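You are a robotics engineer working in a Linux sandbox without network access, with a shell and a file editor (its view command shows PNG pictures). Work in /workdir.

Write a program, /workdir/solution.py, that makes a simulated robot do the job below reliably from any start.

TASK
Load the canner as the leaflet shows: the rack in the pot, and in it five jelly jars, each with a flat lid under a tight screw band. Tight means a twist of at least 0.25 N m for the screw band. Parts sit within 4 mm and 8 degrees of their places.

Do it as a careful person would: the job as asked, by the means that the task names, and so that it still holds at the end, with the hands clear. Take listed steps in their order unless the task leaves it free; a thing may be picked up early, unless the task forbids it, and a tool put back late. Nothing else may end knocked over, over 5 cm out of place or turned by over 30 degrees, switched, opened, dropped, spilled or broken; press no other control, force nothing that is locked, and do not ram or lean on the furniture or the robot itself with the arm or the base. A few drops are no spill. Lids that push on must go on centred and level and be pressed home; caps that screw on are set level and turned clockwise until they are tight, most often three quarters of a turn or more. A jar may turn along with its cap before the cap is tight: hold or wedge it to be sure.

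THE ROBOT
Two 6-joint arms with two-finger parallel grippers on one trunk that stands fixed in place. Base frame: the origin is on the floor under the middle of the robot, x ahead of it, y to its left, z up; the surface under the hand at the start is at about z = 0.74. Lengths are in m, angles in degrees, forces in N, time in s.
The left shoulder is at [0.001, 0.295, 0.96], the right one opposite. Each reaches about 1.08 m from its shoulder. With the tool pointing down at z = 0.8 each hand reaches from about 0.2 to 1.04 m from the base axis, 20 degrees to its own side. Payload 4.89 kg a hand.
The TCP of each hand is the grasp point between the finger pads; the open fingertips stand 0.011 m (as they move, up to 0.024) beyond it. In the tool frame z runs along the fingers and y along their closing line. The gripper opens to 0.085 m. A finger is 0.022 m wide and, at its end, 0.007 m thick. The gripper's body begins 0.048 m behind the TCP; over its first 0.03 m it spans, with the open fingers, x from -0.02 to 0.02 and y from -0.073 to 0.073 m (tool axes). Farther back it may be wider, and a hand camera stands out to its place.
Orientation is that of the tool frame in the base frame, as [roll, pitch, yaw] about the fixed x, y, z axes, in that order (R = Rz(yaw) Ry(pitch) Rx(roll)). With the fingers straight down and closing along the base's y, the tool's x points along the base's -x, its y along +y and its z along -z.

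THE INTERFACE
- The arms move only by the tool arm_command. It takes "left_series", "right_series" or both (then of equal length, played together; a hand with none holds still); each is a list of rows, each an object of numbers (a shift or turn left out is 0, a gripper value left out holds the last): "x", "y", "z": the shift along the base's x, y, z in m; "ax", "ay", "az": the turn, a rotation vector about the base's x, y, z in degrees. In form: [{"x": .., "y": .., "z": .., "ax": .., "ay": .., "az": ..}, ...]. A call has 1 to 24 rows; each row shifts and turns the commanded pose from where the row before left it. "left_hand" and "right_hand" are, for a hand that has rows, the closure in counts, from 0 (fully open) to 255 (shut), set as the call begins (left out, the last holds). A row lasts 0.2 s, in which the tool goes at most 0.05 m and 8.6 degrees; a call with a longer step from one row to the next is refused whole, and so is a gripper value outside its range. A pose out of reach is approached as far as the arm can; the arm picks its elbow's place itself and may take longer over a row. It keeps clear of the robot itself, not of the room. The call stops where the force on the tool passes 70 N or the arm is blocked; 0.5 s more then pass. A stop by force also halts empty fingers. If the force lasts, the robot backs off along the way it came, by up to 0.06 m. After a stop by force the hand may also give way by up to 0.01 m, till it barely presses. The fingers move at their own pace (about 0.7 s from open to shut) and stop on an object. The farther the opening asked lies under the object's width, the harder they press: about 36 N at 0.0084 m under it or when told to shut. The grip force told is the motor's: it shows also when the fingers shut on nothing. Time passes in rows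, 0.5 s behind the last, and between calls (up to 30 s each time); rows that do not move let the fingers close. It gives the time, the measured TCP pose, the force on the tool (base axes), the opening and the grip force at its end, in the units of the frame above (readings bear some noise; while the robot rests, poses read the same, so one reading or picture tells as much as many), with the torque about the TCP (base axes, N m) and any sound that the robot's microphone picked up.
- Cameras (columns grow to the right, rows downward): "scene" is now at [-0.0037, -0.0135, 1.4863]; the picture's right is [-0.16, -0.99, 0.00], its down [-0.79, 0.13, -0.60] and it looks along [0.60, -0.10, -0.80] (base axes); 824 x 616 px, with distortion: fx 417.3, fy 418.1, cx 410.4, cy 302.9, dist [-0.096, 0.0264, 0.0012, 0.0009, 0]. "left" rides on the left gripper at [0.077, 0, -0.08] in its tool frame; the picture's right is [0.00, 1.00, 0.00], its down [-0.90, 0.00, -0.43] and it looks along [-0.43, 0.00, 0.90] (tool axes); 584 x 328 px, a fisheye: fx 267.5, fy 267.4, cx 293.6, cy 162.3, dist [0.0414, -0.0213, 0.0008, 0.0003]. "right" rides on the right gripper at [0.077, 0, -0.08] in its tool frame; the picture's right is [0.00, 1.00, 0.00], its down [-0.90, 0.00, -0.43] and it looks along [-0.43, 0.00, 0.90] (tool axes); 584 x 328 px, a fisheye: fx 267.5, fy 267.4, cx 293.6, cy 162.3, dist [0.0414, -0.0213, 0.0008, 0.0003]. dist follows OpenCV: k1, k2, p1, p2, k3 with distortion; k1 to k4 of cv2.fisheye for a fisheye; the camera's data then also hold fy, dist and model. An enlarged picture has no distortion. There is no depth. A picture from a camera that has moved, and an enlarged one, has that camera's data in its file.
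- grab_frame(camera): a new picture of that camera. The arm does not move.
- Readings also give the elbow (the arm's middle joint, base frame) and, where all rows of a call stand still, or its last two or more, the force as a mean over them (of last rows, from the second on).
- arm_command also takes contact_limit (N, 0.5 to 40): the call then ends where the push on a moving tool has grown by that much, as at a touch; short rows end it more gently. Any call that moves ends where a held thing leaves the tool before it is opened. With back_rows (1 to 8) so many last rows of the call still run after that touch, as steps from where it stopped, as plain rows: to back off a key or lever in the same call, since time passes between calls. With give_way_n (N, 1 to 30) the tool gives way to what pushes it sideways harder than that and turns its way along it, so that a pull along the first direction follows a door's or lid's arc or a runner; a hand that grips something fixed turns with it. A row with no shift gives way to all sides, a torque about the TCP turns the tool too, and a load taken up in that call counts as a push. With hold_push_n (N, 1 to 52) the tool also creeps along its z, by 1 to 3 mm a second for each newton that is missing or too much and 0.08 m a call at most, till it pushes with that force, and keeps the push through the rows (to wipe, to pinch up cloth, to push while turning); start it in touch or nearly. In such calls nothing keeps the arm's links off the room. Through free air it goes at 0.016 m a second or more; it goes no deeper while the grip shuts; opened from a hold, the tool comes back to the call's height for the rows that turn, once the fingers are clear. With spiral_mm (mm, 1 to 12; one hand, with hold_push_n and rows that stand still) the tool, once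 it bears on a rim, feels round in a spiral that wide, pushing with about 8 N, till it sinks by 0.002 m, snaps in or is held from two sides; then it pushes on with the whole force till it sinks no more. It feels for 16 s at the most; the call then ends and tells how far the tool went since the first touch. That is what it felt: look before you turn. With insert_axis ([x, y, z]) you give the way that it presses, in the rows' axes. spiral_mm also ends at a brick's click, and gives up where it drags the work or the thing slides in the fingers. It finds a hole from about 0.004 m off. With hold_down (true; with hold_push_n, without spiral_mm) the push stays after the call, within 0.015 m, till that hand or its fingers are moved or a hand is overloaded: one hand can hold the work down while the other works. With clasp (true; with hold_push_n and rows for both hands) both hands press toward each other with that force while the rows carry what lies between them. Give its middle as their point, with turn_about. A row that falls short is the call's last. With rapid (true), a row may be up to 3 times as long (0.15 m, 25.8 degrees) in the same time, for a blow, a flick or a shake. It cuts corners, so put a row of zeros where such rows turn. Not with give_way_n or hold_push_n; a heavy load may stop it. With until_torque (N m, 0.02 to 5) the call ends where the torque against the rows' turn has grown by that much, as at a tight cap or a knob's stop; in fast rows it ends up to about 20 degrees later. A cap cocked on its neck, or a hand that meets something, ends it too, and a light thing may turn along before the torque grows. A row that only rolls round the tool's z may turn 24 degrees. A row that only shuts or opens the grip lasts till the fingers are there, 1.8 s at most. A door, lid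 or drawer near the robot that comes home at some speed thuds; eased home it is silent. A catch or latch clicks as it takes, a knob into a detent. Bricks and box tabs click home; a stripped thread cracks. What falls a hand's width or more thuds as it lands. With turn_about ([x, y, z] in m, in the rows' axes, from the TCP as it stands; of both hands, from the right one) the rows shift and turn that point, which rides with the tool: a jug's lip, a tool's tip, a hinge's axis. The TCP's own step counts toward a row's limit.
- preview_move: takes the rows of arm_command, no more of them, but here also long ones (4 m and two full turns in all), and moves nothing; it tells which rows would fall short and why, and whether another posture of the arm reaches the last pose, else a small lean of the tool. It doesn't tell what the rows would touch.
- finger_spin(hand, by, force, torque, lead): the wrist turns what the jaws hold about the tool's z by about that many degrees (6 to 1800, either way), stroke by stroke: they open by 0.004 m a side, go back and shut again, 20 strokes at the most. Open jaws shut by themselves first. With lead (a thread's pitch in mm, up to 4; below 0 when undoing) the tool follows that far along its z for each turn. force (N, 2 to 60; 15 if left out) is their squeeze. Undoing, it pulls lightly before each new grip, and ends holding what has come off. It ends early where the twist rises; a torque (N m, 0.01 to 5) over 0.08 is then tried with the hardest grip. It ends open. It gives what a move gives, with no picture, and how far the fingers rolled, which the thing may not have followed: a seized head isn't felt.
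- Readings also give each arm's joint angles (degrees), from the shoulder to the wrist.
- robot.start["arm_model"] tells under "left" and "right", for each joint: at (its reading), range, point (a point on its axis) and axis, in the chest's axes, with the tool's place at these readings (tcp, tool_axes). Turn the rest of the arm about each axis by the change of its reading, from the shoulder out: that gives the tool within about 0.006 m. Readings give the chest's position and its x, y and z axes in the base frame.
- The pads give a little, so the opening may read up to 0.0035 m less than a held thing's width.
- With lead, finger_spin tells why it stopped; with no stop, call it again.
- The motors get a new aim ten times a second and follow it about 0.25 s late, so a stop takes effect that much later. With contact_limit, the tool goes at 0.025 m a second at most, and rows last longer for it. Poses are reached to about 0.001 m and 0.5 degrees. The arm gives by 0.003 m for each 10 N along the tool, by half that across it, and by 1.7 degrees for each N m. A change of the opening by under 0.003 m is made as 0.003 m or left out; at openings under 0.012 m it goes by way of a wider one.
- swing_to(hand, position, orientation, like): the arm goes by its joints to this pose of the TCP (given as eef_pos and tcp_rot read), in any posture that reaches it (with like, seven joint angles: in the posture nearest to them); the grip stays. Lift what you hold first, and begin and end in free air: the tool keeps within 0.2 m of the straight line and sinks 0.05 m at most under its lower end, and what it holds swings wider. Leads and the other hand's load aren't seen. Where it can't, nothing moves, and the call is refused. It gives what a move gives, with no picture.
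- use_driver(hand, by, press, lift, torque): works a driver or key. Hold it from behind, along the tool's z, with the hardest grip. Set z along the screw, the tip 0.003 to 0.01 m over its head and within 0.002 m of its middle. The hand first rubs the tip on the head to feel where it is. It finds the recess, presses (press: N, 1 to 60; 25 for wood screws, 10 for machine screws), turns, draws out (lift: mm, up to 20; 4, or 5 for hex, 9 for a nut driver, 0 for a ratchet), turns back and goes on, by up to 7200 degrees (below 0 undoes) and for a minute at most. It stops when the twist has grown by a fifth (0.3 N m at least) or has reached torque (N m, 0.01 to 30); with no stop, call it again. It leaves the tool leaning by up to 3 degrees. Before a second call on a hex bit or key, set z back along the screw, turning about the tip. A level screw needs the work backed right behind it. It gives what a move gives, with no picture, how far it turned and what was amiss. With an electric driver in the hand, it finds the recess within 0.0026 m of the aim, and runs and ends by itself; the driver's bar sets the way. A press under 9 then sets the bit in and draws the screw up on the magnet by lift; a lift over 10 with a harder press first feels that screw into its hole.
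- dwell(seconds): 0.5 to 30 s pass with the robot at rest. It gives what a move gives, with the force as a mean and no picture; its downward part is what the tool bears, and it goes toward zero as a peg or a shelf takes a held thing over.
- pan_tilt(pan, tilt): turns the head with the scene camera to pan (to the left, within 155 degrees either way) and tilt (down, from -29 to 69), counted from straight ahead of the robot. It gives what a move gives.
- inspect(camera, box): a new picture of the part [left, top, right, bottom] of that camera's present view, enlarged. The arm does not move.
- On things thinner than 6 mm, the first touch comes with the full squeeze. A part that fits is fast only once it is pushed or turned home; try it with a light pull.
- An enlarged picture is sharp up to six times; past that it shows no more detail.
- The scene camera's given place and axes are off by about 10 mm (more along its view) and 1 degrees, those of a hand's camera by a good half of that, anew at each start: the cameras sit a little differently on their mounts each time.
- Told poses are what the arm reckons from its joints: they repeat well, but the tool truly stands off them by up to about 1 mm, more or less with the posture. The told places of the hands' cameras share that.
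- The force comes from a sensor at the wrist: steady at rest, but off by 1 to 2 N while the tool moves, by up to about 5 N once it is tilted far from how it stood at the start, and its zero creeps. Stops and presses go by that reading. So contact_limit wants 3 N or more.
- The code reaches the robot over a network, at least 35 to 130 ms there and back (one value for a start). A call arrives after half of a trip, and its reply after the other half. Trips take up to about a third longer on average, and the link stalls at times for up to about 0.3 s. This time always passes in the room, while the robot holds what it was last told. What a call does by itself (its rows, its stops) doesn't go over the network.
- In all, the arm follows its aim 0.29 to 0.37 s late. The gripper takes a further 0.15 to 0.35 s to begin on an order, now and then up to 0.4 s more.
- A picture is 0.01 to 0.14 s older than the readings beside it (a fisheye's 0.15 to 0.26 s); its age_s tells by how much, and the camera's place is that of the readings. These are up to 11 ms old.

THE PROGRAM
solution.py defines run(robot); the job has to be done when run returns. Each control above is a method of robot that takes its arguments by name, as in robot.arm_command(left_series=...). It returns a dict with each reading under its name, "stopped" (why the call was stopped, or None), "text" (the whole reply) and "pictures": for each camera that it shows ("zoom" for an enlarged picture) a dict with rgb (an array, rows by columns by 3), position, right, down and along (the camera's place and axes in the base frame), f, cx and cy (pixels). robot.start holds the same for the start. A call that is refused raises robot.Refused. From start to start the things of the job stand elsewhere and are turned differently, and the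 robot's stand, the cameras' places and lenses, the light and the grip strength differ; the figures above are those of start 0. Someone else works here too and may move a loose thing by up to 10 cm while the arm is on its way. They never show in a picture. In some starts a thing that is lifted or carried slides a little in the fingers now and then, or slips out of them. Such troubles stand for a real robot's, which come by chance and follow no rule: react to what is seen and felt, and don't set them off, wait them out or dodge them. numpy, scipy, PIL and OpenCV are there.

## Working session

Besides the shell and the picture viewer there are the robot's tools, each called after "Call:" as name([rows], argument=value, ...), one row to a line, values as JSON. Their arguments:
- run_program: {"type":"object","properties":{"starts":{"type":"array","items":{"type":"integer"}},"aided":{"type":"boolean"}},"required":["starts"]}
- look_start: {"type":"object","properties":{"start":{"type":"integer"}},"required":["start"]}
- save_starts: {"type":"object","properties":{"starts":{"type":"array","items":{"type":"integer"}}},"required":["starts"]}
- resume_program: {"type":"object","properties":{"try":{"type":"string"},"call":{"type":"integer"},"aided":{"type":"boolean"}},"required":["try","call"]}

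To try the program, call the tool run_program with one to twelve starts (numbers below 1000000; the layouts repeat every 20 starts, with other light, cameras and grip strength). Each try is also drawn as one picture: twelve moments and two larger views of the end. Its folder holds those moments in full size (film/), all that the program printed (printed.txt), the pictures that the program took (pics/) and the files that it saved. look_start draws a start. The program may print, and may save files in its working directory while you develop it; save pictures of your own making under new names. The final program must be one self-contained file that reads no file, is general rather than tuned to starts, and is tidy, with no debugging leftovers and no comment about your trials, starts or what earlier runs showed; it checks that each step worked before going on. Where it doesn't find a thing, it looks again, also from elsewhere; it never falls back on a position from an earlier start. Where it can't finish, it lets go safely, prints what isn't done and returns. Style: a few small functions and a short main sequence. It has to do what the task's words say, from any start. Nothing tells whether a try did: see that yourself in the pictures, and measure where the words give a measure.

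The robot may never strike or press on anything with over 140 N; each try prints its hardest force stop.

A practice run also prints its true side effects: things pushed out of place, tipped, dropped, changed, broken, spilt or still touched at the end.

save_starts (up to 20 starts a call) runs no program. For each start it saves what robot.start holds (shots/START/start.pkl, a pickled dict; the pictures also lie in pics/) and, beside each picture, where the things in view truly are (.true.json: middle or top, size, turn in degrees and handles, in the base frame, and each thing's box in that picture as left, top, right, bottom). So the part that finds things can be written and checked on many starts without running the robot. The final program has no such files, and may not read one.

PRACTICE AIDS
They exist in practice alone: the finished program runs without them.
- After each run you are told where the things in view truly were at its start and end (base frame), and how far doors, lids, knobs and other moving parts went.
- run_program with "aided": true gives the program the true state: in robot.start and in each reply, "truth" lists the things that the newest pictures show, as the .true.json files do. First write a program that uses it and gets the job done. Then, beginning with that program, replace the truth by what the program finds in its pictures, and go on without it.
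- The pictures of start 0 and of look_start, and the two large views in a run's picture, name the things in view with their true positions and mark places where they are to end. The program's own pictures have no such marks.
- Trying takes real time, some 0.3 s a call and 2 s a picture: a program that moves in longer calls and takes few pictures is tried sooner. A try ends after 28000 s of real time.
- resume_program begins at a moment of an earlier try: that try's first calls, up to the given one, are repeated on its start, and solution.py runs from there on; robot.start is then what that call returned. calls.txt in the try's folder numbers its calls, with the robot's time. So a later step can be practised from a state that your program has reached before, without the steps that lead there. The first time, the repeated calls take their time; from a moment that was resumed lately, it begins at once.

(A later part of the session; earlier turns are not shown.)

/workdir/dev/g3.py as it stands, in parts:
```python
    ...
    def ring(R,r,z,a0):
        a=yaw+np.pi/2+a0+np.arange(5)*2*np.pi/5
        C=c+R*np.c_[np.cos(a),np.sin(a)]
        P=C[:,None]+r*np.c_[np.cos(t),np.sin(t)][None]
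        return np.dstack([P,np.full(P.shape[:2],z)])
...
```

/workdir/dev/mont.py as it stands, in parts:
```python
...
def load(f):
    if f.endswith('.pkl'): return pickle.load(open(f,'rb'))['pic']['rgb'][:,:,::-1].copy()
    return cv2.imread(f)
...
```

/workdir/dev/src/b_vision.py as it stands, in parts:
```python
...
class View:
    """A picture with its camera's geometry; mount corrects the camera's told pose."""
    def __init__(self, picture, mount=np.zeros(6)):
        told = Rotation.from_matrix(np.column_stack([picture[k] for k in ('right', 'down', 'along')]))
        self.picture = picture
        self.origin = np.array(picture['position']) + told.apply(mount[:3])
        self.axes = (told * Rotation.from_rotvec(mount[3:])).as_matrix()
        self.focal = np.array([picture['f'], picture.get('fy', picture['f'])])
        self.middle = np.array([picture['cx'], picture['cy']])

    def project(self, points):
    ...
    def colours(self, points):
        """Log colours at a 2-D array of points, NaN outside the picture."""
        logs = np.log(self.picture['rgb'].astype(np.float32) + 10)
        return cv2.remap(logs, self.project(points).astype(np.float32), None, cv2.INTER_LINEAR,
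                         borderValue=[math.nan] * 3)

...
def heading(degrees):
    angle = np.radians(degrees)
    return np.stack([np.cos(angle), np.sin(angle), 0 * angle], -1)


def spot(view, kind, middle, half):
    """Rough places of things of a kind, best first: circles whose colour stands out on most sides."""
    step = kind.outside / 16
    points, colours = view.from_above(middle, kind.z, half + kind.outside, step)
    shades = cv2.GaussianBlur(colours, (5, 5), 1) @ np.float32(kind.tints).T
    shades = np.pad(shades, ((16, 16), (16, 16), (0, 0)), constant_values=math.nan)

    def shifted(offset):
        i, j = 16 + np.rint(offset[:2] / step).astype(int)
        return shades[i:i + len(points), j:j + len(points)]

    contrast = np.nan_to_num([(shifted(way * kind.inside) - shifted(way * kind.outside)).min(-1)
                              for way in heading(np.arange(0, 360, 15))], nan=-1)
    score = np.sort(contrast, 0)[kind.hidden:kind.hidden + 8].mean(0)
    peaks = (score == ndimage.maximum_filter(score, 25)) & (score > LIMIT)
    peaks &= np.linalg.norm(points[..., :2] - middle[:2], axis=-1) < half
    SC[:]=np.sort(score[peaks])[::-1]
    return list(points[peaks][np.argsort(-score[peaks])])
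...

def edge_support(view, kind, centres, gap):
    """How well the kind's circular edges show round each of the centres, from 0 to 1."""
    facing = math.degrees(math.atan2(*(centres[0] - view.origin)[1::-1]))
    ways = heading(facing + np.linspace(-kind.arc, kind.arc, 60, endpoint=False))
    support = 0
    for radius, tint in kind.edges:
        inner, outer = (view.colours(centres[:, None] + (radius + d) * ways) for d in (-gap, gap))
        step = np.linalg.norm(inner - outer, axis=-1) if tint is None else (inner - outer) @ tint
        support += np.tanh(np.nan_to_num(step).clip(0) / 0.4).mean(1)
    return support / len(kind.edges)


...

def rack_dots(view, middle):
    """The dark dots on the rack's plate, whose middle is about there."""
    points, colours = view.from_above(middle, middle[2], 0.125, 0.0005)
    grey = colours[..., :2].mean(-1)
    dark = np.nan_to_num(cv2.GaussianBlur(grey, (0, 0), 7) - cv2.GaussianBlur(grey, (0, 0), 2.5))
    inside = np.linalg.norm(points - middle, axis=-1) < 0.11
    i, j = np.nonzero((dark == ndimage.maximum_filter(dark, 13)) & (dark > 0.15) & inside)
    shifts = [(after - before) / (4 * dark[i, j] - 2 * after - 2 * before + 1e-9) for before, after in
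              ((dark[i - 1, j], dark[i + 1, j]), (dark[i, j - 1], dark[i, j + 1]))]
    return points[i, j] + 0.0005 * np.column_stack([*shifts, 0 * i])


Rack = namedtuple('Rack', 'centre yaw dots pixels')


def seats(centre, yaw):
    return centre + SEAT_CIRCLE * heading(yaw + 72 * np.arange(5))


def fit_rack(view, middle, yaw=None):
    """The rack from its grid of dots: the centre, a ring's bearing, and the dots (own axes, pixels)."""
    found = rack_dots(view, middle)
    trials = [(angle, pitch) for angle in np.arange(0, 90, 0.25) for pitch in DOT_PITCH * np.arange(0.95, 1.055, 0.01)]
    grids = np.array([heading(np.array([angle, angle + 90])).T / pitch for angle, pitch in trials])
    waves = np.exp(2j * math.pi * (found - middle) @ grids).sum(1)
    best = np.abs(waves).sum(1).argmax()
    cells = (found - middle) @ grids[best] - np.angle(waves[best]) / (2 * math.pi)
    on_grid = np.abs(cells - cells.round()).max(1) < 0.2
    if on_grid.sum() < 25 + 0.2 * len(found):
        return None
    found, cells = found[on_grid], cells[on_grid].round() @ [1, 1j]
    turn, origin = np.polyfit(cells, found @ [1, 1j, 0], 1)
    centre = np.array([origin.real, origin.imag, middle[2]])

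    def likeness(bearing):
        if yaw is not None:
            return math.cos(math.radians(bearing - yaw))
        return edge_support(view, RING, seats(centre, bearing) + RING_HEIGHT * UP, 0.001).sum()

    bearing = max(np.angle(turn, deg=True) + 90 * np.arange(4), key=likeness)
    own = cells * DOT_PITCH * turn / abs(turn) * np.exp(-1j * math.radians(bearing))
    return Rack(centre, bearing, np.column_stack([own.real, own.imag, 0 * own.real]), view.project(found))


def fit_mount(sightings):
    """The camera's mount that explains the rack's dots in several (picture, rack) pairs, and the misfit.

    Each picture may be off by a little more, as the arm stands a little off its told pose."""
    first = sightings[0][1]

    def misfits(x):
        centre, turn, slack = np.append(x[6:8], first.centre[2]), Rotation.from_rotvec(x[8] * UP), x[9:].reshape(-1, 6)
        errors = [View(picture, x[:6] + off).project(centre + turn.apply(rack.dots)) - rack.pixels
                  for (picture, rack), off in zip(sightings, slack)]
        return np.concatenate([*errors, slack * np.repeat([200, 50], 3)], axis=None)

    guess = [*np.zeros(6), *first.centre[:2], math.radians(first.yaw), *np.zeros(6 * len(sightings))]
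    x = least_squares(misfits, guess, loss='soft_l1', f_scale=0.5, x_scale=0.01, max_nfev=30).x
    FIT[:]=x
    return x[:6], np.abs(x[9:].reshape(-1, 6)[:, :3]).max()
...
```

View /tmp/m.jpg

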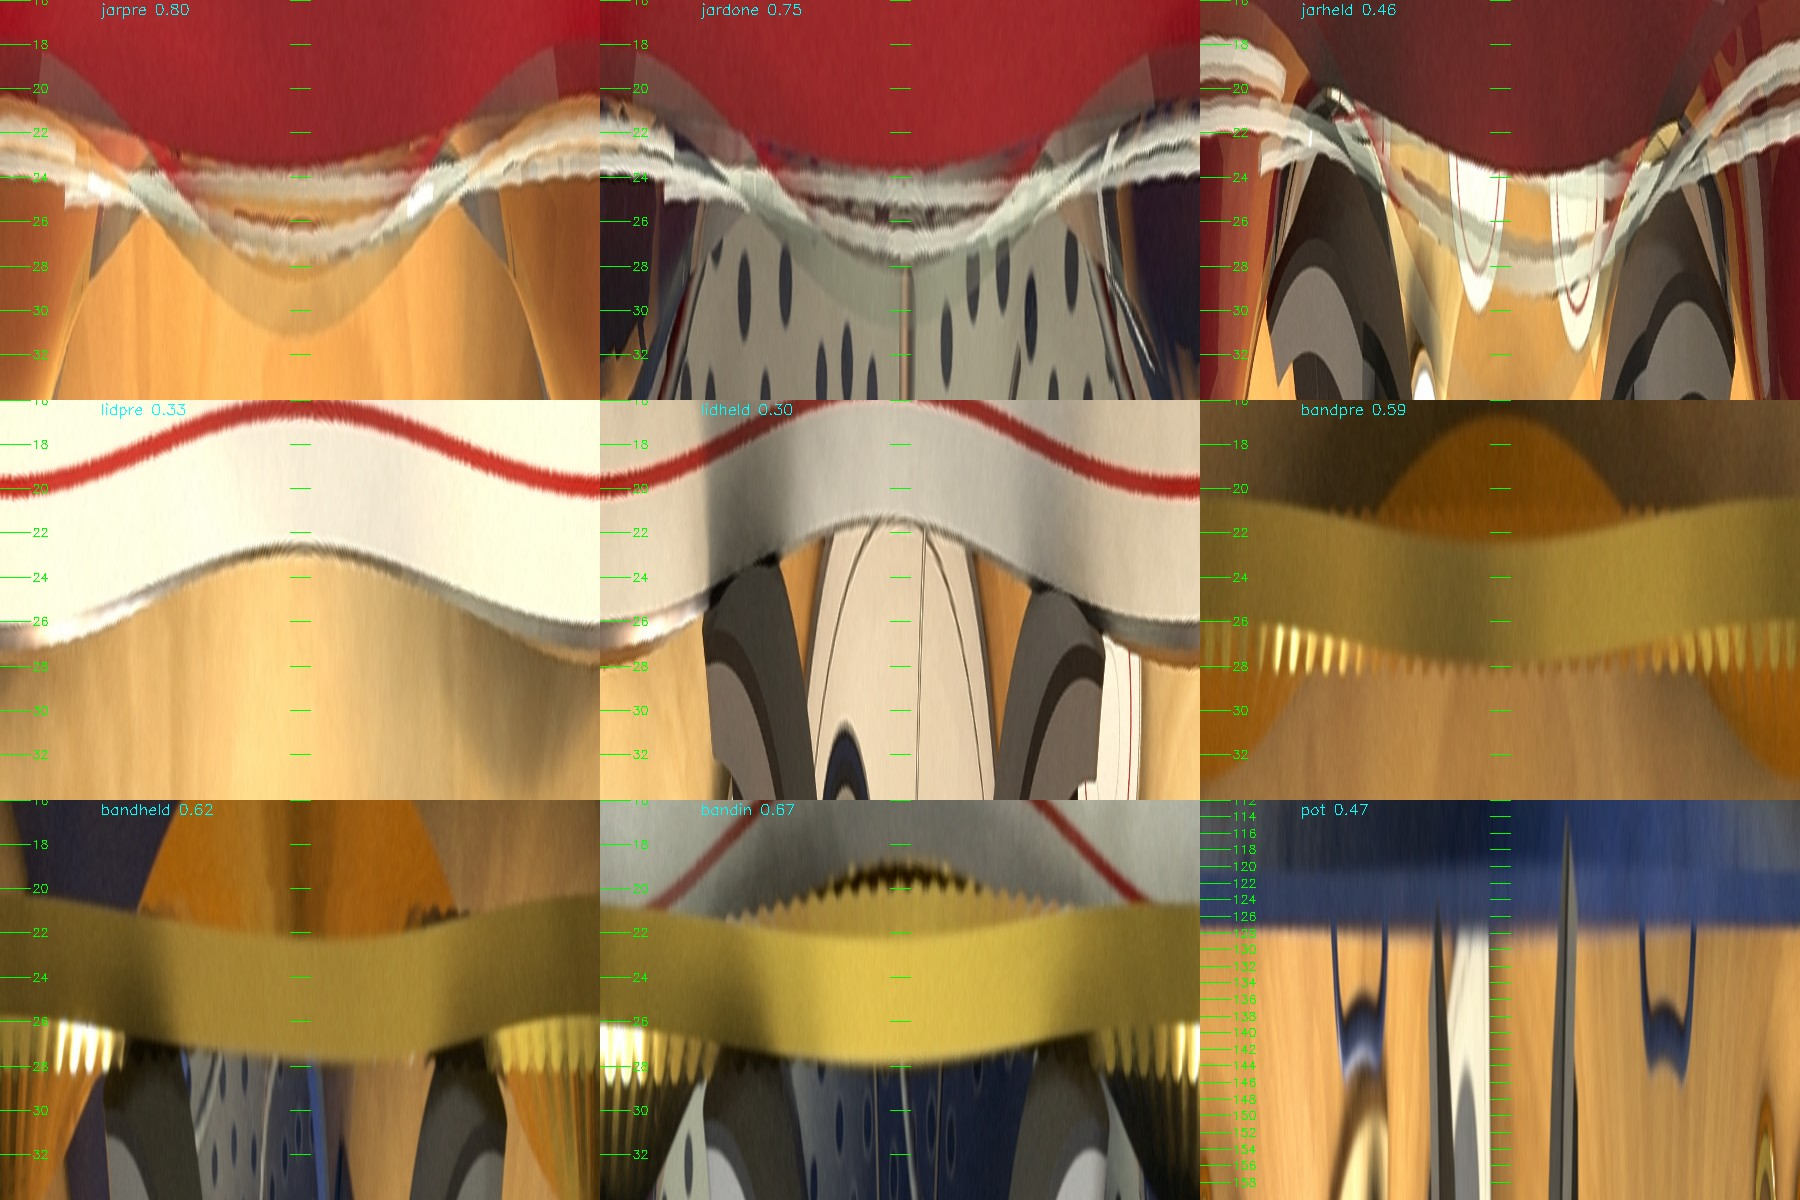

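```bash
cd /workdir/dev; python3 - <<'E'
import pickle
for s in range(20):
    st=pickle.load(open(f'/workdir/shots/{s}/start.pkl','rb'))
    p=st['pictures']
    print(s,[(k,p[k]['rgb'].shape[:2],round(p[k]['f']),round(p[k]['cx']),round(p[k]['cy'])) for k in p],st['head pan, tilt'],st['left_tcp_rot'],st['right_tcp_rot'])
print(st.keys())
E
cat > src/a_head.py <<'E'
"""Load the canner: rack into the pot, five jars into its rings, a lid and a tight band on each."""
import math
from collections import namedtuple

import cv2
import numpy as np
from scipy import ndimage
from scipy.optimize import least_squares
from scipy.spatial.transform import Rotation

UP = np.array([0.0, 0.0, 1.0])
TRAVEL_Z, RACK_TRAVEL_Z, LOOK_Z = 0.925, 0.995, 1.0
POT_FLOOR, POT_RADIUS, KNOB_TOP = 0.004, 0.127, 0.884
DOT_PITCH, SEAT_CIRCLE, RING_HEIGHT = 0.013, 0.078, 0.027

# A round thing as the cameras see it, by a circle at height z where it waits. That circle stands out by
# each of the tints (weights on log colours) between two radii, on all but `hidden` of 24 sides.
Kind = namedtuple('Kind', 'name z tints inside outside hidden edges')
# An arc of one of its edges, in degrees from the side away from the camera; tint None takes any step.
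Edge = namedtuple('Edge', 'radius tint rise start end', defaults=(None, 0, -180, 180))
RED = np.array([1.0, -1.0, 0.0])
POT = Kind('pot', 0.841, [(-1.6, 0, 1.6)], 0.11, 0.145, 8, [Edge(0.1205), Edge(POT_RADIUS)])
RACK = Kind('rack', 0.750, [(-4, 0, 4)], 0.105, 0.135, 4, [])
JAR = Kind('jar', 0.808, [2.8 * RED], 0.016, 0.030, 2,
           [Edge(0.0225, RED, 0, -70, 70), Edge(0.0225, RED, 0.010, 110, 250)])
LID = Kind('lid', 0.764, [(-4, 0, 4), (0, 0, 3)], 0.014, 0.033, 2, [Edge(0.0176, -RED), Edge(0.0186, RED)])
BAND = Kind('band', 0.756, [(-12, 18, -6)], 0.025, 0.040, 2, [Edge(0.0215), Edge(0.027)])
RING_EDGES = [Edge(0.0305, rise=RING_HEIGHT), Edge(0.0335, rise=RING_HEIGHT)]

# How a thing is held: the jaws' opening round it and on it; how far its held point lies beyond the TCP
# and above its circle; its top above that circle; and how much higher it is once in its place.
Grip = namedtuple('Grip', 'opening squeeze depth rise top seated')
GRIPS = {'rack': Grip(0.060, 0.015, 0.006, 0.121, 0.130, POT_FLOOR),
         'jar': Grip(0.074, 0.048, 0.008, -0.011, 0.010, 0.014),
         'lid': Grip(0.062, 0.049, 0.017, -0.001, 0.0, 0.070),
         'band': Grip(0.072, 0.052, 0.014, -0.0045, 0.0, 0.0855)}


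class Trouble(Exception):
    """A step did not work."""
E
python3 - <<'E'
s=open('/workdir/dev/src/b_vision.py').read()
a=s.index('def edge_support(');b=s.index('def rack_dots(')
s=s[:a]+'''def edge_support(view, edges, centres, gap):
    """How well the edges show round each of the centres, from 0 to 1."""
    away = bearing(centres[0] - view.origin)
    support = 0
    for edge in edges:
        ways = heading(away + np.linspace(edge.start, edge.end, 60))
        inner, outer = (view.colours(centres[:, None] + edge.rise * UP + (edge.radius + d) * ways) for d in (-gap, gap))
        step = np.linalg.norm(inner - outer, axis=-1) if edge.tint is None else (inner - outer) @ edge.tint
        support += np.tanh(np.nan_to_num(step).clip(0) / 0.4).mean(1)
    return support / len(edges)


def fit_circle(view, kind, guess, window=0.006, free_height=False):
    """The exact centre of a round thing near guess, or None if it does not show there."""
    sight = (guess - view.origin) / (guess - view.origin)[2]
    ticks = np.arange(-6, 7)
    depths = 1.5 * ticks[2:-2] if free_height else [0]
    steps = np.array([(i, j, 0) + depth * sight for i in ticks for j in ticks for depth in depths])
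    centre, spacing = np.array(guess), window / 6
    while spacing > 0.00008:
        centres = centre + steps * spacing
        support = edge_support(view, kind.edges, centres, max(spacing, 0.0005))
        centre, spacing = centres[support.argmax()], spacing / 3
    SUP[:]=[support.max()]
    return centre if support.max() > MINSUP else None
SUP=[];MINSUP=0.1


'''+s[b:]
a=s.index("Rack = namedtuple");b=s.index('def fit_mount(')
s=s[:a]+'''def seats(centre, yaw):
    return centre + SEAT_CIRCLE * heading(yaw + 72 * np.arange(5))


def dot_grid(dots, middle):
    """The dots that lie on one square grid, and their cells in it as complex numbers."""
    grids = np.array([heading(np.array([angle, angle + 90])).T / (DOT_PITCH * scale)
                      for angle in np.arange(0, 90, 0.5) for scale in np.arange(0.95, 1.055, 0.01)])
    waves = np.exp(2j * math.pi * (dots - middle) @ grids).sum(1)
    best = np.abs(waves).sum(1).argmax()
    cells = (dots - middle) @ grids[best] - np.angle(waves[best]) / (2 * math.pi)
    fits = np.abs(cells - cells.round()).max(1) < 0.2
    return dots[fits], cells[fits].round() @ [1, 1j]


Rack = namedtuple('Rack', 'centre yaw dots pixels')


def fit_rack(view, middle, yaw=None):
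    """The rack's centre and a ring's bearing, with its dots in its own axes and in the picture.

    The grid leaves open which dot is the middle: the rings tell, or else the known middle and yaw."""
    candidates = rack_dots(view, middle)
    dots, cells = dot_grid(candidates, middle)
    if len(dots) < 15 + 0.25 * len(candidates):
        return None
    pitch, origin = np.polyfit(cells, dots @ [1, 1j, 0], 1)
    racks = []
    for cell in (i + 1j * j for i in (-1, 0, 1) for j in (-1, 0, 1)):
        for turn in (1, 1j, -1, -1j):
            centre, own = origin + pitch * cell, (cells - cell) / turn * DOT_PITCH
            racks.append(Rack(np.array([centre.real, centre.imag, middle[2]]), np.angle(pitch * turn, deg=True),
                              np.column_stack([own.real, own.imag, 0 * own.real]), view.project(dots)))
    if yaw is None:
        return max(racks, key=lambda r: edge_support(view, RING_EDGES, seats(r.centre, r.yaw), 0.001).sum())
    return min(racks, key=lambda r: np.linalg.norm(seats(r.centre, r.yaw) - seats(middle, yaw)))


def handle_bearing(view, pot):
    """The line through the pot's two handles: blue bars that stand off its wall."""
    angles = np.arange(0, 360.0)
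    bars = pot - 0.015 * UP + np.linspace(-0.028, 0.028, 15)[:, None, None] * heading(angles + 90)
    inner, bar, outer = (view.colours(bars + r * heading(angles)) @ [-1, 0, 1] for r in (0.140, 0.149, 0.158))
    score = np.nan_to_num(bar - np.maximum(inner, outer)).clip(0).mean(0)
    return angles[ndimage.gaussian_filter1d(score[:180] + score[180:], 3, mode='wrap').argmax()]


'''+s[b:]
s=s.replace('''def spot(view''','''def bearing(way):
    return math.degrees(math.atan2(way[1], way[0]))


def apart(a, b):
    return math.hypot(a[0] - b[0], a[1] - b[1])


def at_height(point, z):
    return np.array([point[0], point[1], z])


def spot(view''',1)
s=s.replace('''        self.middle = np.array([picture['cx'], picture['cy']])
''','''        self.middle = np.array([picture['cx'], picture['cy']])
''')
open('/workdir/dev/src/b_vision.py','w').write(s)
E
cat > src/c_arm.py <<'E'


# ---------------------------------------------------------------- moving

def tool_axes(yaw, tilt):
    """Fingers down; at yaw 0 the camera is on the robot's side, and tilt leans the tips toward the yaw."""
    return Rotation.from_euler('ZY', [yaw, 180 - tilt], degrees=True)


class Arm:
    """One arm with its camera. It keeps track of the pose that it has commanded."""

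    def __init__(self, robot, side):
        self.robot, self.side, self.reply = robot, side, robot.start
        self.sign = 1 if side == 'left' else -1
        self.shoulder = np.array([0.06, 0.42 * self.sign, 0.96])
        self.mount = np.zeros(6)
        self.take_pose()
        view = View(robot.start['pictures'][side])
        column, row = view.project(self.aim + self.axes.apply(0.03 * UP))
        half = 0.45 * view.focal[0]
        self.zoom_box = [int(v) for v in (column - half, row - half, column + half, row + half)]

    def reading(self, name):
        return np.array(self.reply[f'{self.side}_{name}'])

    def take_pose(self):
        self.aim = self.reading('eef_pos')
        self.axes = Rotation.from_euler('xyz', self.reading('tcp_rot'), degrees=True)

    def azimuth(self, point):
        """The direction of the arm's plane with the hand there; the wrist turns half a turn either way of it."""
        return bearing(point - self.shoulder) + self.sign * math.degrees(math.asin(0.134 / apart(point, self.shoulder)))

    def stance(self):
        """The commanded yaw, counted as the wrist is wound, and tilt."""
        _, jaws, fingers = self.axes.as_matrix().T
        plane = self.azimuth(self.aim)
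        yaw = plane + (bearing(jaws) - 90 - plane + 180) % 360 - 180
        return yaw, math.degrees(math.asin(fingers @ heading(yaw)))

    def reaches(self, tcp, axes):
        fingers = axes.apply(UP)
        wrist = tcp - 0.242 * fingers
        across = heading(self.azimuth(wrist) + 90)
        link = np.cross(fingers, across)
        return np.linalg.norm(wrist - 0.1 * link / np.linalg.norm(link) + 0.134 * self.sign * across - self.shoulder) < 0.803

    def send(self, rows, opening=None, **options):
        """Play rows of (shift, turn); True if the call ran to its end."""
        if opening is not None:
            options[f'{self.side}_hand'] = int(np.clip(round((0.0852 - opening) / 0.000333), 0, 255))
        series = [dict(zip(('x', 'y', 'z', 'ax', 'ay', 'az'), map(float, row))) for row in rows]
        self.reply = self.robot.arm_command(**{f'{self.side}_series': series}, **options)
        for row in rows:
            self.aim, self.axes = self.aim + row[:3], Rotation.from_rotvec(row[3:], degrees=True) * self.axes
        if self.reply['stopped']:
            self.take_pose()
        return not self.reply['stopped']

    def rows_to(self, points, yaw, tilt, pace):
        """Rows along straight lines through the points, turning evenly to yaw and tilt on the way."""
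        path, start = np.array([self.aim, *points]), np.array(self.stance())
        lengths = np.cumsum([0, *np.linalg.norm(np.diff(path, axis=0), axis=1) + 1e-9])
        count = math.ceil(max(lengths[-1] / pace, np.linalg.norm([yaw, tilt] - start) / 8))
        rows, place, axes = [], self.aim, self.axes
        for share in np.arange(1, count + 1) / count:
            new_place = np.array([np.interp(share * lengths[-1], lengths, column) for column in path.T])
            new_axes = tool_axes(*(start + share * ([yaw, tilt] - start)))
            turn = (new_axes * axes.inv()).as_rotvec(degrees=True)
            rows.append(np.append(new_place - place, turn * min(1, 8.5 / (np.linalg.norm(turn) + 1e-9))))
            place, axes = new_place, new_axes
        return rows

    def move(self, *points, stance=None, pace=0.045, **options):
        """Go through the points and come to rest; False if the move was stopped."""
        if np.linalg.norm(self.aim - self.reading('eef_pos')) > 0.003:
            self.take_pose()
        rows = self.rows_to(points, *(stance or self.stance()), pace) + [np.zeros(6)]
        return all(self.send(rows[i:i + 24], **options) for i in range(0, len(rows), 24))

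    def go(self, *points, **options):
        """A move through free air, which has to arrive."""
        for _ in range(3):
            self.move(*points, **options)
            if np.linalg.norm(self.reading('eef_pos') - points[-1]) < 0.003:
                return
            if np.linalg.norm(self.reading('force')) > 30:
                break
            points = points[-1:]
        raise Trouble(f'the {self.side} hand is held up on its way')

    def rise(self, z=TRAVEL_Z):
        if self.aim[2] < z - 0.01:
            self.go(at_height(self.aim, z))

    def touch(self, point, limit=5):
        """Go slowly toward the point till the hand meets something; the distance left."""
        self.move(point, pace=0.005, contact_limit=limit)
        return self.reading('eef_pos')[2] - point[2]

    def jaws(self, opening):
        self.send([np.zeros(6)], opening)

    def park(self):
        self.rise()
        self.go(np.array([0.45, 0.42 * self.sign, 1.1]), stance=(0, 0))

    def look(self, zoom=False):
        if zoom:
            return View(self.robot.inspect(camera=self.side, box=self.zoom_box)['pictures']['zoom'], self.mount)
        return View(self.robot.grab_frame(camera=self.side)['pictures'][self.side], self.mount)

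    def look_from(self, point, z, turn=0):
        """A picture from above the point, or from as near to it as the arm reaches."""
        place, yaw = at_height(point, z), self.azimuth(point) + turn
        while not self.reaches(place, tool_axes(yaw, 0)):
            place -= 0.005 * heading(bearing(place - self.shoulder))
        self.rise()
        self.go(place, stance=(yaw, 0))
        return self.look()


# ---------------------------------------------------------------- planning

def fingertips(opening):
    """How far the fingertips stand beyond the TCP."""
    return np.interp(opening, [0.02, 0.045, 0.058, 0.085], [0.024, 0.021, 0.019, 0.011])


def hand_outline(opening):
    """Outer points of the fingers, the camera, the box opposite to it and the wrist, in tool axes."""
    fingers = [(i * half, j * (opening / 2 + out), fingertips(opening) - back) for i in (-1, 0, 1) for j in (-1, 1)
               for half, out, back in ((0.011, 0.008, 0), (0.011, 0.011, 0.02), (0.014, 0.02, 0.038), (0.02, 0.032, 0.06))]
    camera = [(x, y, -0.073) for x in (0.06, 0.078, 0.095) for y in (-0.02, 0, 0.02)]
    box = [(-0.056, y, -0.085) for y in (-0.03, -0.015, 0, 0.015, 0.03)]
    return np.vstack([fingers, camera, box, 0.06 * heading(np.arange(0, 360, 45)) - 0.22 * UP])


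def clearance(points, obstacles):
    """The least room between points and upright tubes (x, y, inner radius, outer radius, top)."""
    x, y, inner, outer, top = np.array(obstacles).T
    distance = np.hypot(points[:, :1] - x, points[:, 1:2] - y)
    return np.max([distance - outer, inner - distance, points[:, 2:] - top], axis=0).min()


def tcp_for(centre, grip, stance):
    """Where the TCP is when it holds a thing whose circle is at centre."""
    return centre + grip.rise * UP - tool_axes(*stance).apply(grip.depth * UP)


def best_yaw(arm, centre, grip, obstacles, tilt, like):
    """(room, yaw) for the roomiest yaw in reach at this tilt, among equals the nearest to like."""
    options = [(-1, -1, like)]
    for yaw in arm.azimuth(centre) + np.arange(-165, 166, 5):
        axes, tcp = tool_axes(yaw, tilt), tcp_for(centre, grip, (yaw, tilt))
        if arm.reaches(at_height(tcp, TRAVEL_Z), axes):
            room = clearance(tcp + axes.apply(hand_outline(grip.opening)), obstacles)
            options.append((min(room, 0.012) - 1e-5 * abs(yaw - like), room, yaw))
    return max(options)[1:]


def plan_carry(arm, grip, source, near_source, target, near_target):
    """Stances to take a thing and to set it down, with the least tilt that leaves room at both ends."""
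    plans = []
    for tilt in (0, 4, -4, 8, -8, 11, -11, 14, -14, 17, -17, 20):
        room_there, yaw_there = best_yaw(arm, target, grip, near_target, tilt, arm.stance()[0])
        room_here, yaw_here = best_yaw(arm, source, grip, near_source, tilt, yaw_there)
        plans.append((min(room_here, room_there), (yaw_here, tilt), (yaw_there, tilt)))
        if plans[-1][0] > 0.006:
            break
    room, taking, setting = max(plans)
    if room < -0.004:
        raise Trouble('there is no room for the hand')
    return taking, setting
E
cat > src/d_job.py <<'E'


# ---------------------------------------------------------------- finding

def outside_pot(view, points):
    """Those of the points that are not seen through the pot's mouth."""
    mouths = spot(view, POT, np.array([0.7, 0]), 0.6)[:1]
    return [p for p in points if all(apart(p + (view.origin - p) * (POT.z - p[2]) / (view.origin[2] - p[2]), mouth) > 0.12
                                     for mouth in mouths)]


def overviews(arm):
    """Pictures of the table, each from another place than the one before."""
    def scene():
        return View(arm.robot.grab_frame(camera='scene')['pictures']['scene'])

    yield scene()
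    arm.park()
    yield scene()
    pan, tilt = arm.robot.start['head pan, tilt']
    for turn in (25, -25, 0):
        arm.robot.pan_tilt(pan=pan + turn, tilt=tilt)
        yield scene()
    for x, y in ((0.45, 0.45), (0.65, 0.45), (0.65, 0.15), (0.45, 0.15), (0.45, -0.1)):
        yield arm.look_from(np.array([x, y * arm.sign, 0]), 1.1)


def search(arm, kind):
    """Roughly where a thing of that kind waits on the table."""
    for view in overviews(arm):
        found = [p for p in spot(view, kind, np.array([0.7, 0]), 0.85) if 0.28 < p[0] < 1.1]
        found = found if kind is POT else outside_pot(view, found)
        if found:
            return found[0]
    raise Trouble(f'no {kind.name} is to be seen')


def nearest(view, kind, guess):
    found = spot(view, kind, guess, 0.16)
    if not found:
        raise Trouble(f'the {kind.name} is not where it was')
    return min(found, key=lambda p: apart(p, guess))


def exactly(view, kind, guess, **options):
    centre = fit_circle(view, kind, guess, **options)
    if centre is None:
        raise Trouble(f'the {kind.name} does not show clearly')
    return centre


def see_rack(view, middle, yaw=None):
    rack = fit_rack(view, middle, yaw)
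    if rack is None:
        raise Trouble('the rack does not show clearly')
    return rack


def calibrate(arm, around, plate_z):
    """Find how the hand's camera sits, from views of the rack at several turns of the wrist."""
    guess, sightings = search(arm, around), []
    for z, turn in ((LOOK_Z, 0), (TRAVEL_Z, 75), (TRAVEL_Z, 0), (TRAVEL_Z, -75)):
        view = arm.look_from(guess, z, turn)
        guess = nearest(view, around, guess)
        rack = see_rack(view, at_height(guess, plate_z), sightings[0][1].yaw if False else None)
        sightings.append((view.picture, rack))
    mount, misfit = fit_mount(sightings)
    if misfit > 0.002:
        raise Trouble('the views of the rack do not agree')
    arm.mount = mount
    return see_rack(View(view.picture, mount), rack.centre)


class Canner:
    """What is known of the pot and the rack in it."""

    def __init__(self):
        self.pot = self.handles = self.rack = None

    def see_pot(self, view, guess):
        self.pot = exactly(view, POT, nearest(view, POT, guess), window=0.015)
        self.handles = handle_bearing(view, self.pot)

    def see_rack(self, view):
        self.rack = see_rack(view, self.rack.centre, self.rack.yaw)

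    def seat(self, number, kind):
        """Where the circle of a thing of that kind belongs in a ring."""
        return at_height(seats(self.rack.centre, self.rack.yaw)[number], kind.z + GRIPS[kind.name].seated)

    def obstacles(self):
        handles = [self.pot + side * 0.125 * heading(self.handles) for side in (-1, 1)]
        return [(*self.pot[:2], -1, POT_RADIUS, POT.z), *((*h[:2], -1, 0.04, POT.z) for h in handles)]

    def obstacles_inside(self, number):
        others = np.delete(seats(self.rack.centre, self.rack.yaw), number, axis=0)
        return [(*self.pot[:2], 0.1205, POT_RADIUS, POT.z), (*self.rack.centre[:2], -1, 0.014, KNOB_TOP),
                *((*other[:2], -1, 0.03, POT.z) for other in others)]


# ---------------------------------------------------------------- handling

def retry(arm, step, *args, tries=3):
    """Do a step; if it fails, take the hand up and begin it anew."""
    for left in reversed(range(tries)):
        try:
            return step(arm, *args)
        except Trouble as trouble:
            NOTE('trouble', step.__name__, trouble)
            if not left:
                raise
            arm.rise()


def holds(arm, grip):
    return arm.reading('width') > grip.squeeze + 0.0012


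def grasp(arm, kind, centre, stance):
    """From just above the thing, go down round it and shut the jaws."""
    grip = GRIPS[kind.name]
    if arm.touch(tcp_for(centre, grip, stance)) > 0.002:
        raise Trouble(f'the fingers met something beside the {kind.name}')
    arm.jaws(grip.squeeze)
    if not holds(arm, grip):
        arm.jaws(grip.opening)
        raise Trouble(f'the jaws missed the {kind.name}')


def hover(centre, grip, stance):
    """The TCP with the fingertips a little above the thing."""
    return tcp_for(centre, grip, stance) + (grip.top - grip.rise + 0.022) * UP


def carry(arm, kind, *points, **options):
    """Move with the thing in the jaws, and make sure that it is still there."""
    grip = GRIPS[kind.name]
    if not arm.move(*points, **options) and holds(arm, grip):
        arm.go(points[-1], **options)
    if not holds(arm, grip):
        arm.jaws(grip.opening)
        raise Trouble(f'the {kind.name} slipped out')


def plan_rack(arm, rack, canner, ring_bearing):
    """Stances to take the rack and to set it into the pot with a ring at that bearing."""
    grip = GRIPS['rack']
    yaw_here = arm.azimuth(rack.centre)
    aligned = yaw_here + ring_bearing - rack.yaw
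    yaw_there = aligned + 72 * round((arm.azimuth(canner.pot) - aligned) / 72)
    for tilt in range(0, 25, 2):
        ends = (rack.centre, (yaw_here, tilt)), (canner.pot, (yaw_there, tilt))
        if all(arm.reaches(at_height(tcp_for(c, grip, s), RACK_TRAVEL_Z), tool_axes(*s)) for c, s in ends):
            return ends[0][1], ends[1][1]
    raise Trouble('the rack is out of reach')


def ring_bearing(canner):
    """As in the leaflet, a ring lies midway between the handles, on the far side."""
    return canner.handles - 90


def load_rack(arm, canner, rack):
    grip = GRIPS['rack']
    guess = search(arm, POT)
    canner.see_pot(arm.look_from(guess, LOOK_Z), guess)
    for _ in range(4):
        taking, setting = plan_rack(arm, rack, canner, ring_bearing(canner))
        arm.go(at_height(tcp_for(rack.centre, grip, taking), TRAVEL_Z), stance=taking, opening=grip.opening)
        view, before = arm.look(), rack.centre
        rack = see_rack(view, nearest(view, RACK, before))
        if apart(rack.centre, before) < 0.005:
            break
    arm.go(hover(rack.centre, grip, taking))
    grasp(arm, RACK, rack.centre, taking)
    carry(arm, RACK, at_height(arm.aim, RACK_TRAVEL_Z))
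    target = tcp_for(at_height(canner.pot, RACK.z + grip.seated), grip, setting)
    carry(arm, RACK, at_height(target, RACK_TRAVEL_Z), stance=setting)
    NOTE('rack over', arm.look())
    if arm.touch(at_height(target, 0.96)) > 0.002:
        raise Trouble('the rack met the rim')
    carry(arm, RACK, target + 0.012 * UP)
    arm.touch(target - 0.004 * UP)
    arm.jaws(grip.opening)
    arm.rise()
    view = arm.look_from(canner.pot, LOOK_Z)
    canner.see_pot(view, canner.pot)
    canner.rack = see_rack(view, at_height(canner.pot, RACK.z + POT_FLOOR))
    NOTE('rack off', canner.rack.centre - canner.pot, (canner.rack.yaw - ring_bearing(canner) + 36) % 72 - 36)


def surroundings(view, kind, centre, canner):
    """What stands round a thing that is to be picked up; the leaflet stands behind the lids."""
    tubes = canner.obstacles() + ([(centre[0] + 1.08, centre[1], -1, 1.0, 1.05)] if kind is LID else [])
    for other in (JAR, LID, BAND):
        tubes += [(*p[:2], -1, 0.03, other.z + GRIPS[other.name].top)
                  for p in spot(view, other, centre, 0.16) if apart(p, centre) > 0.04] if view else []
    return tubes


def pick(arm, kind, canner, number):
    """Take a thing of that kind for a ring; the stance in which to set it down."""
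    grip, centre, view = GRIPS[kind.name], search(arm, kind), None
    for _ in range(4):
        taking, setting = plan_carry(arm, grip, centre, surroundings(view, kind, centre, canner),
                                     canner.seat(number, kind), canner.obstacles_inside(number))
        NOTE('plan', kind.name, number, centre, taking, setting)
        arm.rise()
        above = at_height(tcp_for(centre, grip, taking), TRAVEL_Z)
        if view is None or apart(above, arm.aim) > 0.02 or abs(taking[0] - arm.stance()[0]) > 15:
            arm.go(above, stance=taking, opening=grip.opening)
        close = view is not None
        if close:
            arm.go(hover(centre, grip, taking), stance=taking)
        view, before = arm.look(), centre
        centre = exactly(view, kind, nearest(view, kind, before))
        if close and apart(centre, before) < 0.004:
            arm.go(hover(centre, grip, taking) - 0.005 * UP)
            grasp(arm, kind, centre, taking)
            return centre - arm.reading('eef_pos'), taking, setting
    raise Trouble(f'the {kind.name} does not stay in its place')


def round_knob(start, end, knob):
    """Waypoints at travel height that keep a hanging jar off the rack's knob."""
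    start, end, knob = (at_height(p, TRAVEL_Z) for p in (start, end, knob))
    closest = min(np.linspace(start, end, 50), key=lambda p: apart(p, knob))
    if apart(closest, knob) > 0.06:
        return [end]
    side = heading(bearing(end - start) + 90)
    return [knob + math.copysign(0.08, side @ (closest - knob)) * side, end]


def place(arm, kind, canner, number):
    """Bring a jar to its ring, or a lid or a band to its jar."""
    grip = GRIPS[kind.name]
    offset, taking, setting = pick(arm, kind, canner, number)
    offset = Rotation.from_euler('z', setting[0] - taking[0], degrees=True).apply(offset)
    carry(arm, kind, at_height(arm.aim, TRAVEL_Z))
    target = canner.seat(number, kind)
    carry(arm, kind, *round_knob(arm.aim, target - offset, canner.rack.centre), stance=setting)
    view = arm.look(zoom=kind is not JAR)
    tcp = arm.reading('eef_pos')
    held = fit_circle(view, kind, tcp + offset, free_height=True)
    NOTE('in hand', None if held is None else held - tcp - offset)
    if kind is JAR:
        canner.see_rack(view)
        target = canner.seat(number, kind)
    else:
        under = JAR if kind is LID else LID
        target = at_height(exactly(view, under, canner.seat(number, under)), target[2])
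    target = TRUE(target, kind)
    goal = target - offset
    carry(arm, kind, goal + (0.035 if kind is JAR else 0.015) * UP)
    NOTE('low', arm.look(zoom=True))
    NOTE('left', arm.touch(goal - 0.004 * UP, 4) - 0.004)
    arm.jaws(grip.opening - 0.004)
    arm.rise()
    view = arm.look(zoom=kind is not JAR)
    if kind is JAR:
        canner.see_rack(view)
    NOTE('placed', exactly(view, kind, target) - target)


def run(robot):
    left, right, canner = Arm(robot, 'left'), Arm(robot, 'right'), Canner()
    left.park()
    right.park()
    rack = retry(left, calibrate, RACK, RACK.z)
    retry(left, load_rack, canner, rack)
    left.park()
    retry(right, calibrate, POT, RACK.z + POT_FLOOR)
    for arm, kind in ((right, JAR), (right, LID), (left, BAND)):
        for number in range(5):
            retry(arm, place, kind, canner, number)
        if kind is not JAR:
            arm.park()
E
```

```text
0 [('scene', (616, 824), 417, 410, 303), ('right', (328, 584), 268, 294, 162), ('left', (328, 584), 268, 294, 162)] [-9.3, 52.9] [179.9, 0.0, 180.0] [-180.0, 0.0, -180.0]
1 [('scene', (616, 824), 478, 410, 303), ('right', (328, 584), 268, 294, 162), ('left', (328, 584), 268, 294, 162)] [-1.6, 45.5] [-180.0, 0.0, -180.0] [180.0, 0.0, 180.0]
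2 [('scene', (616, 824), 437, 410, 303), ('right', (328, 584), 268, 294, 162), ('left', (328, 584), 268, 294, 162)] [2.6, 48.9] [-179.9, 0.0, -180.0] [-180.0, 0.0, 180.0]
3 [('scene', (616, 824), 380, 410, 303), ('right', (328, 584), 268, 294, 162), ('left', (328, 584), 268, 294, 162)] [3.3, 47.9] [-180.0, 0.0, 180.0] [180.0, 0.0, 180.0]
4 [('scene', (616, 824), 357, 410, 303), ('right', (328, 584), 268, 294, 162), ('left', (328, 584), 268, 294, 162)] [1.7, 48.7] [180.0, 0.0, -179.9] [-179.8, 0.1, -179.9]
5 [('scene', (616, 824), 406, 410, 303), ('right', (328, 584), 268, 294, 162), ('left', (328, 584), 268, 294, 162)] [1.9, 46.5] [-180.0, 0.0, -180.0] [180.0, 0.1, 179.9]
6 [('scene', (616, 824), 426, 410, 303), ('right', (328, 584), 268, 294, 162), ('left', (328, 584), 268, 294, 162)] [0.0, 46.3] [180.0, 0.0, -180.0] [180.0, 0.0, 180.0]
7 [('scene', (616, 824), 363, 410, 303), ('right', (328, 584), 268, 294, 162), ('left', (328, 584), 268, 294, 162)] [2.5, 46.7] [-179.9, 0.0, -179.9] [-180.0, 0.1, 179.9]
8 [('scene', (616, 824), 451, 410, 303), ('right', (328, 584), 268, 294, 162), ('left', (328, 584), 268, 294, 162)] [-0.5, 43.4] [-180.0, 0.0, -179.9] [180.0, 0.0, 180.0]
9 [('scene', (616, 824), 429, 410, 303), ('right', (328, 584), 268, 294, 162), ('left', (328, 584), 268, 294, 162)] [-4.9, 45.8] [-179.9, -0.1, -179.9] [-180.0, -0.1, -179.9]
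10 [('scene', (616, 824), 416, 410, 303), ('right', (328, 584), 268, 294, 162), ('left', (328, 584), 268, 294, 162)] [3.6, 51.1] [-179.9, 0.1, -179.9] [-179.9, 0.0, -180.0]
11 [('scene', (616, 824), 447, 410, 303), ('right', (328, 584), 268, 294, 162), ('left', (328, 584), 268, 294, 162)] [-7.8, 49.3] [-180.0, 0.0, -179.9] [180.0, -0.1, -179.9]
12 [('scene', (616, 824), 445, 410, 303), ('right', (328, 584), 268, 294, 162), ('left', (328, 584), 268, 294, 162)] [-0.2, 44.7] [180.0, 0.0, 180.0] [180.0, 0.0, 180.0]
13 [('scene', (616, 824), 460, 410, 303), ('right', (328, 584), 268, 294, 162), ('left', (328, 584), 268, 294, 162)] [-5.4, 47.9] [-180.0, 0.0, 180.0] [-180.0, 0.0, 179.8]
14 [('scene', (616, 824), 446, 410, 303), ('right', (328, 584), 268, 294, 162), ('left', (328, 584), 268, 294, 162)] [-1.8, 49.4] [-180.0, 0.0, -179.9] [-180.0, 0.0, 180.0]
15 [('scene', (616, 824), 384, 410, 303), ('right', (328, 584), 268, 294, 162), ('left', (328, 584), 268, 294, 162)] [-8.0, 46.7] [-180.0, 0.0, -179.9] [-180.0, 0.0, -180.0]
16 [('scene', (616, 824), 374, 410, 303), ('right', (328, 584), 268, 294, 162), ('left', (328, 584), 268, 294, 162)] [-4.1, 49.0] [-179.9, -0.1, -179.8] [180.0, 0.0, -180.0]
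17 [('scene', (616, 824), 387, 410, 303), ('right', (328, 584), 268, 294, 162), ('left', (328, 584), 268, 294, 162)] [-3.3, 44.0] [-180.0, 0.0, 180.0] [179.9, 0.0, 179.9]
18 [('scene', (616, 824), 454, 410, 303), ('right', (328, 584), 268, 294, 162), ('left', (328, 584), 268, 294, 162)] [-10.6, 53.3] [180.0, 0.0, -179.9] [180.0, -0.1, -179.9]
19 [('scene', (616, 824), 380, 410, 303), ('right', (328, 584), 268, 294, 162), ('left', (328, 584), 268, 294, 162)] [3.2, 48.0] [-180.0, 0.0, 180.0] [-179.9, -0.1, -180.0]
dict_keys(['stopped', 'text', 'clock', 'left_eef_pos', 'left_tcp_rot', 'left_force', 'left_wrist_torque', 'left_width', 'left_gripper_force', 'left_joint angles', 'left_elbow', 'right_eef_pos', 'right_tcp_rot', 'right_force', 'right_wrist_torque', 'right_width', 'right_gripper_force', 'right_joint angles', 'right_elbow', 'chest position', 'chest axes', 'head pan, tilt', 'pictures', 'arm_model'])
```

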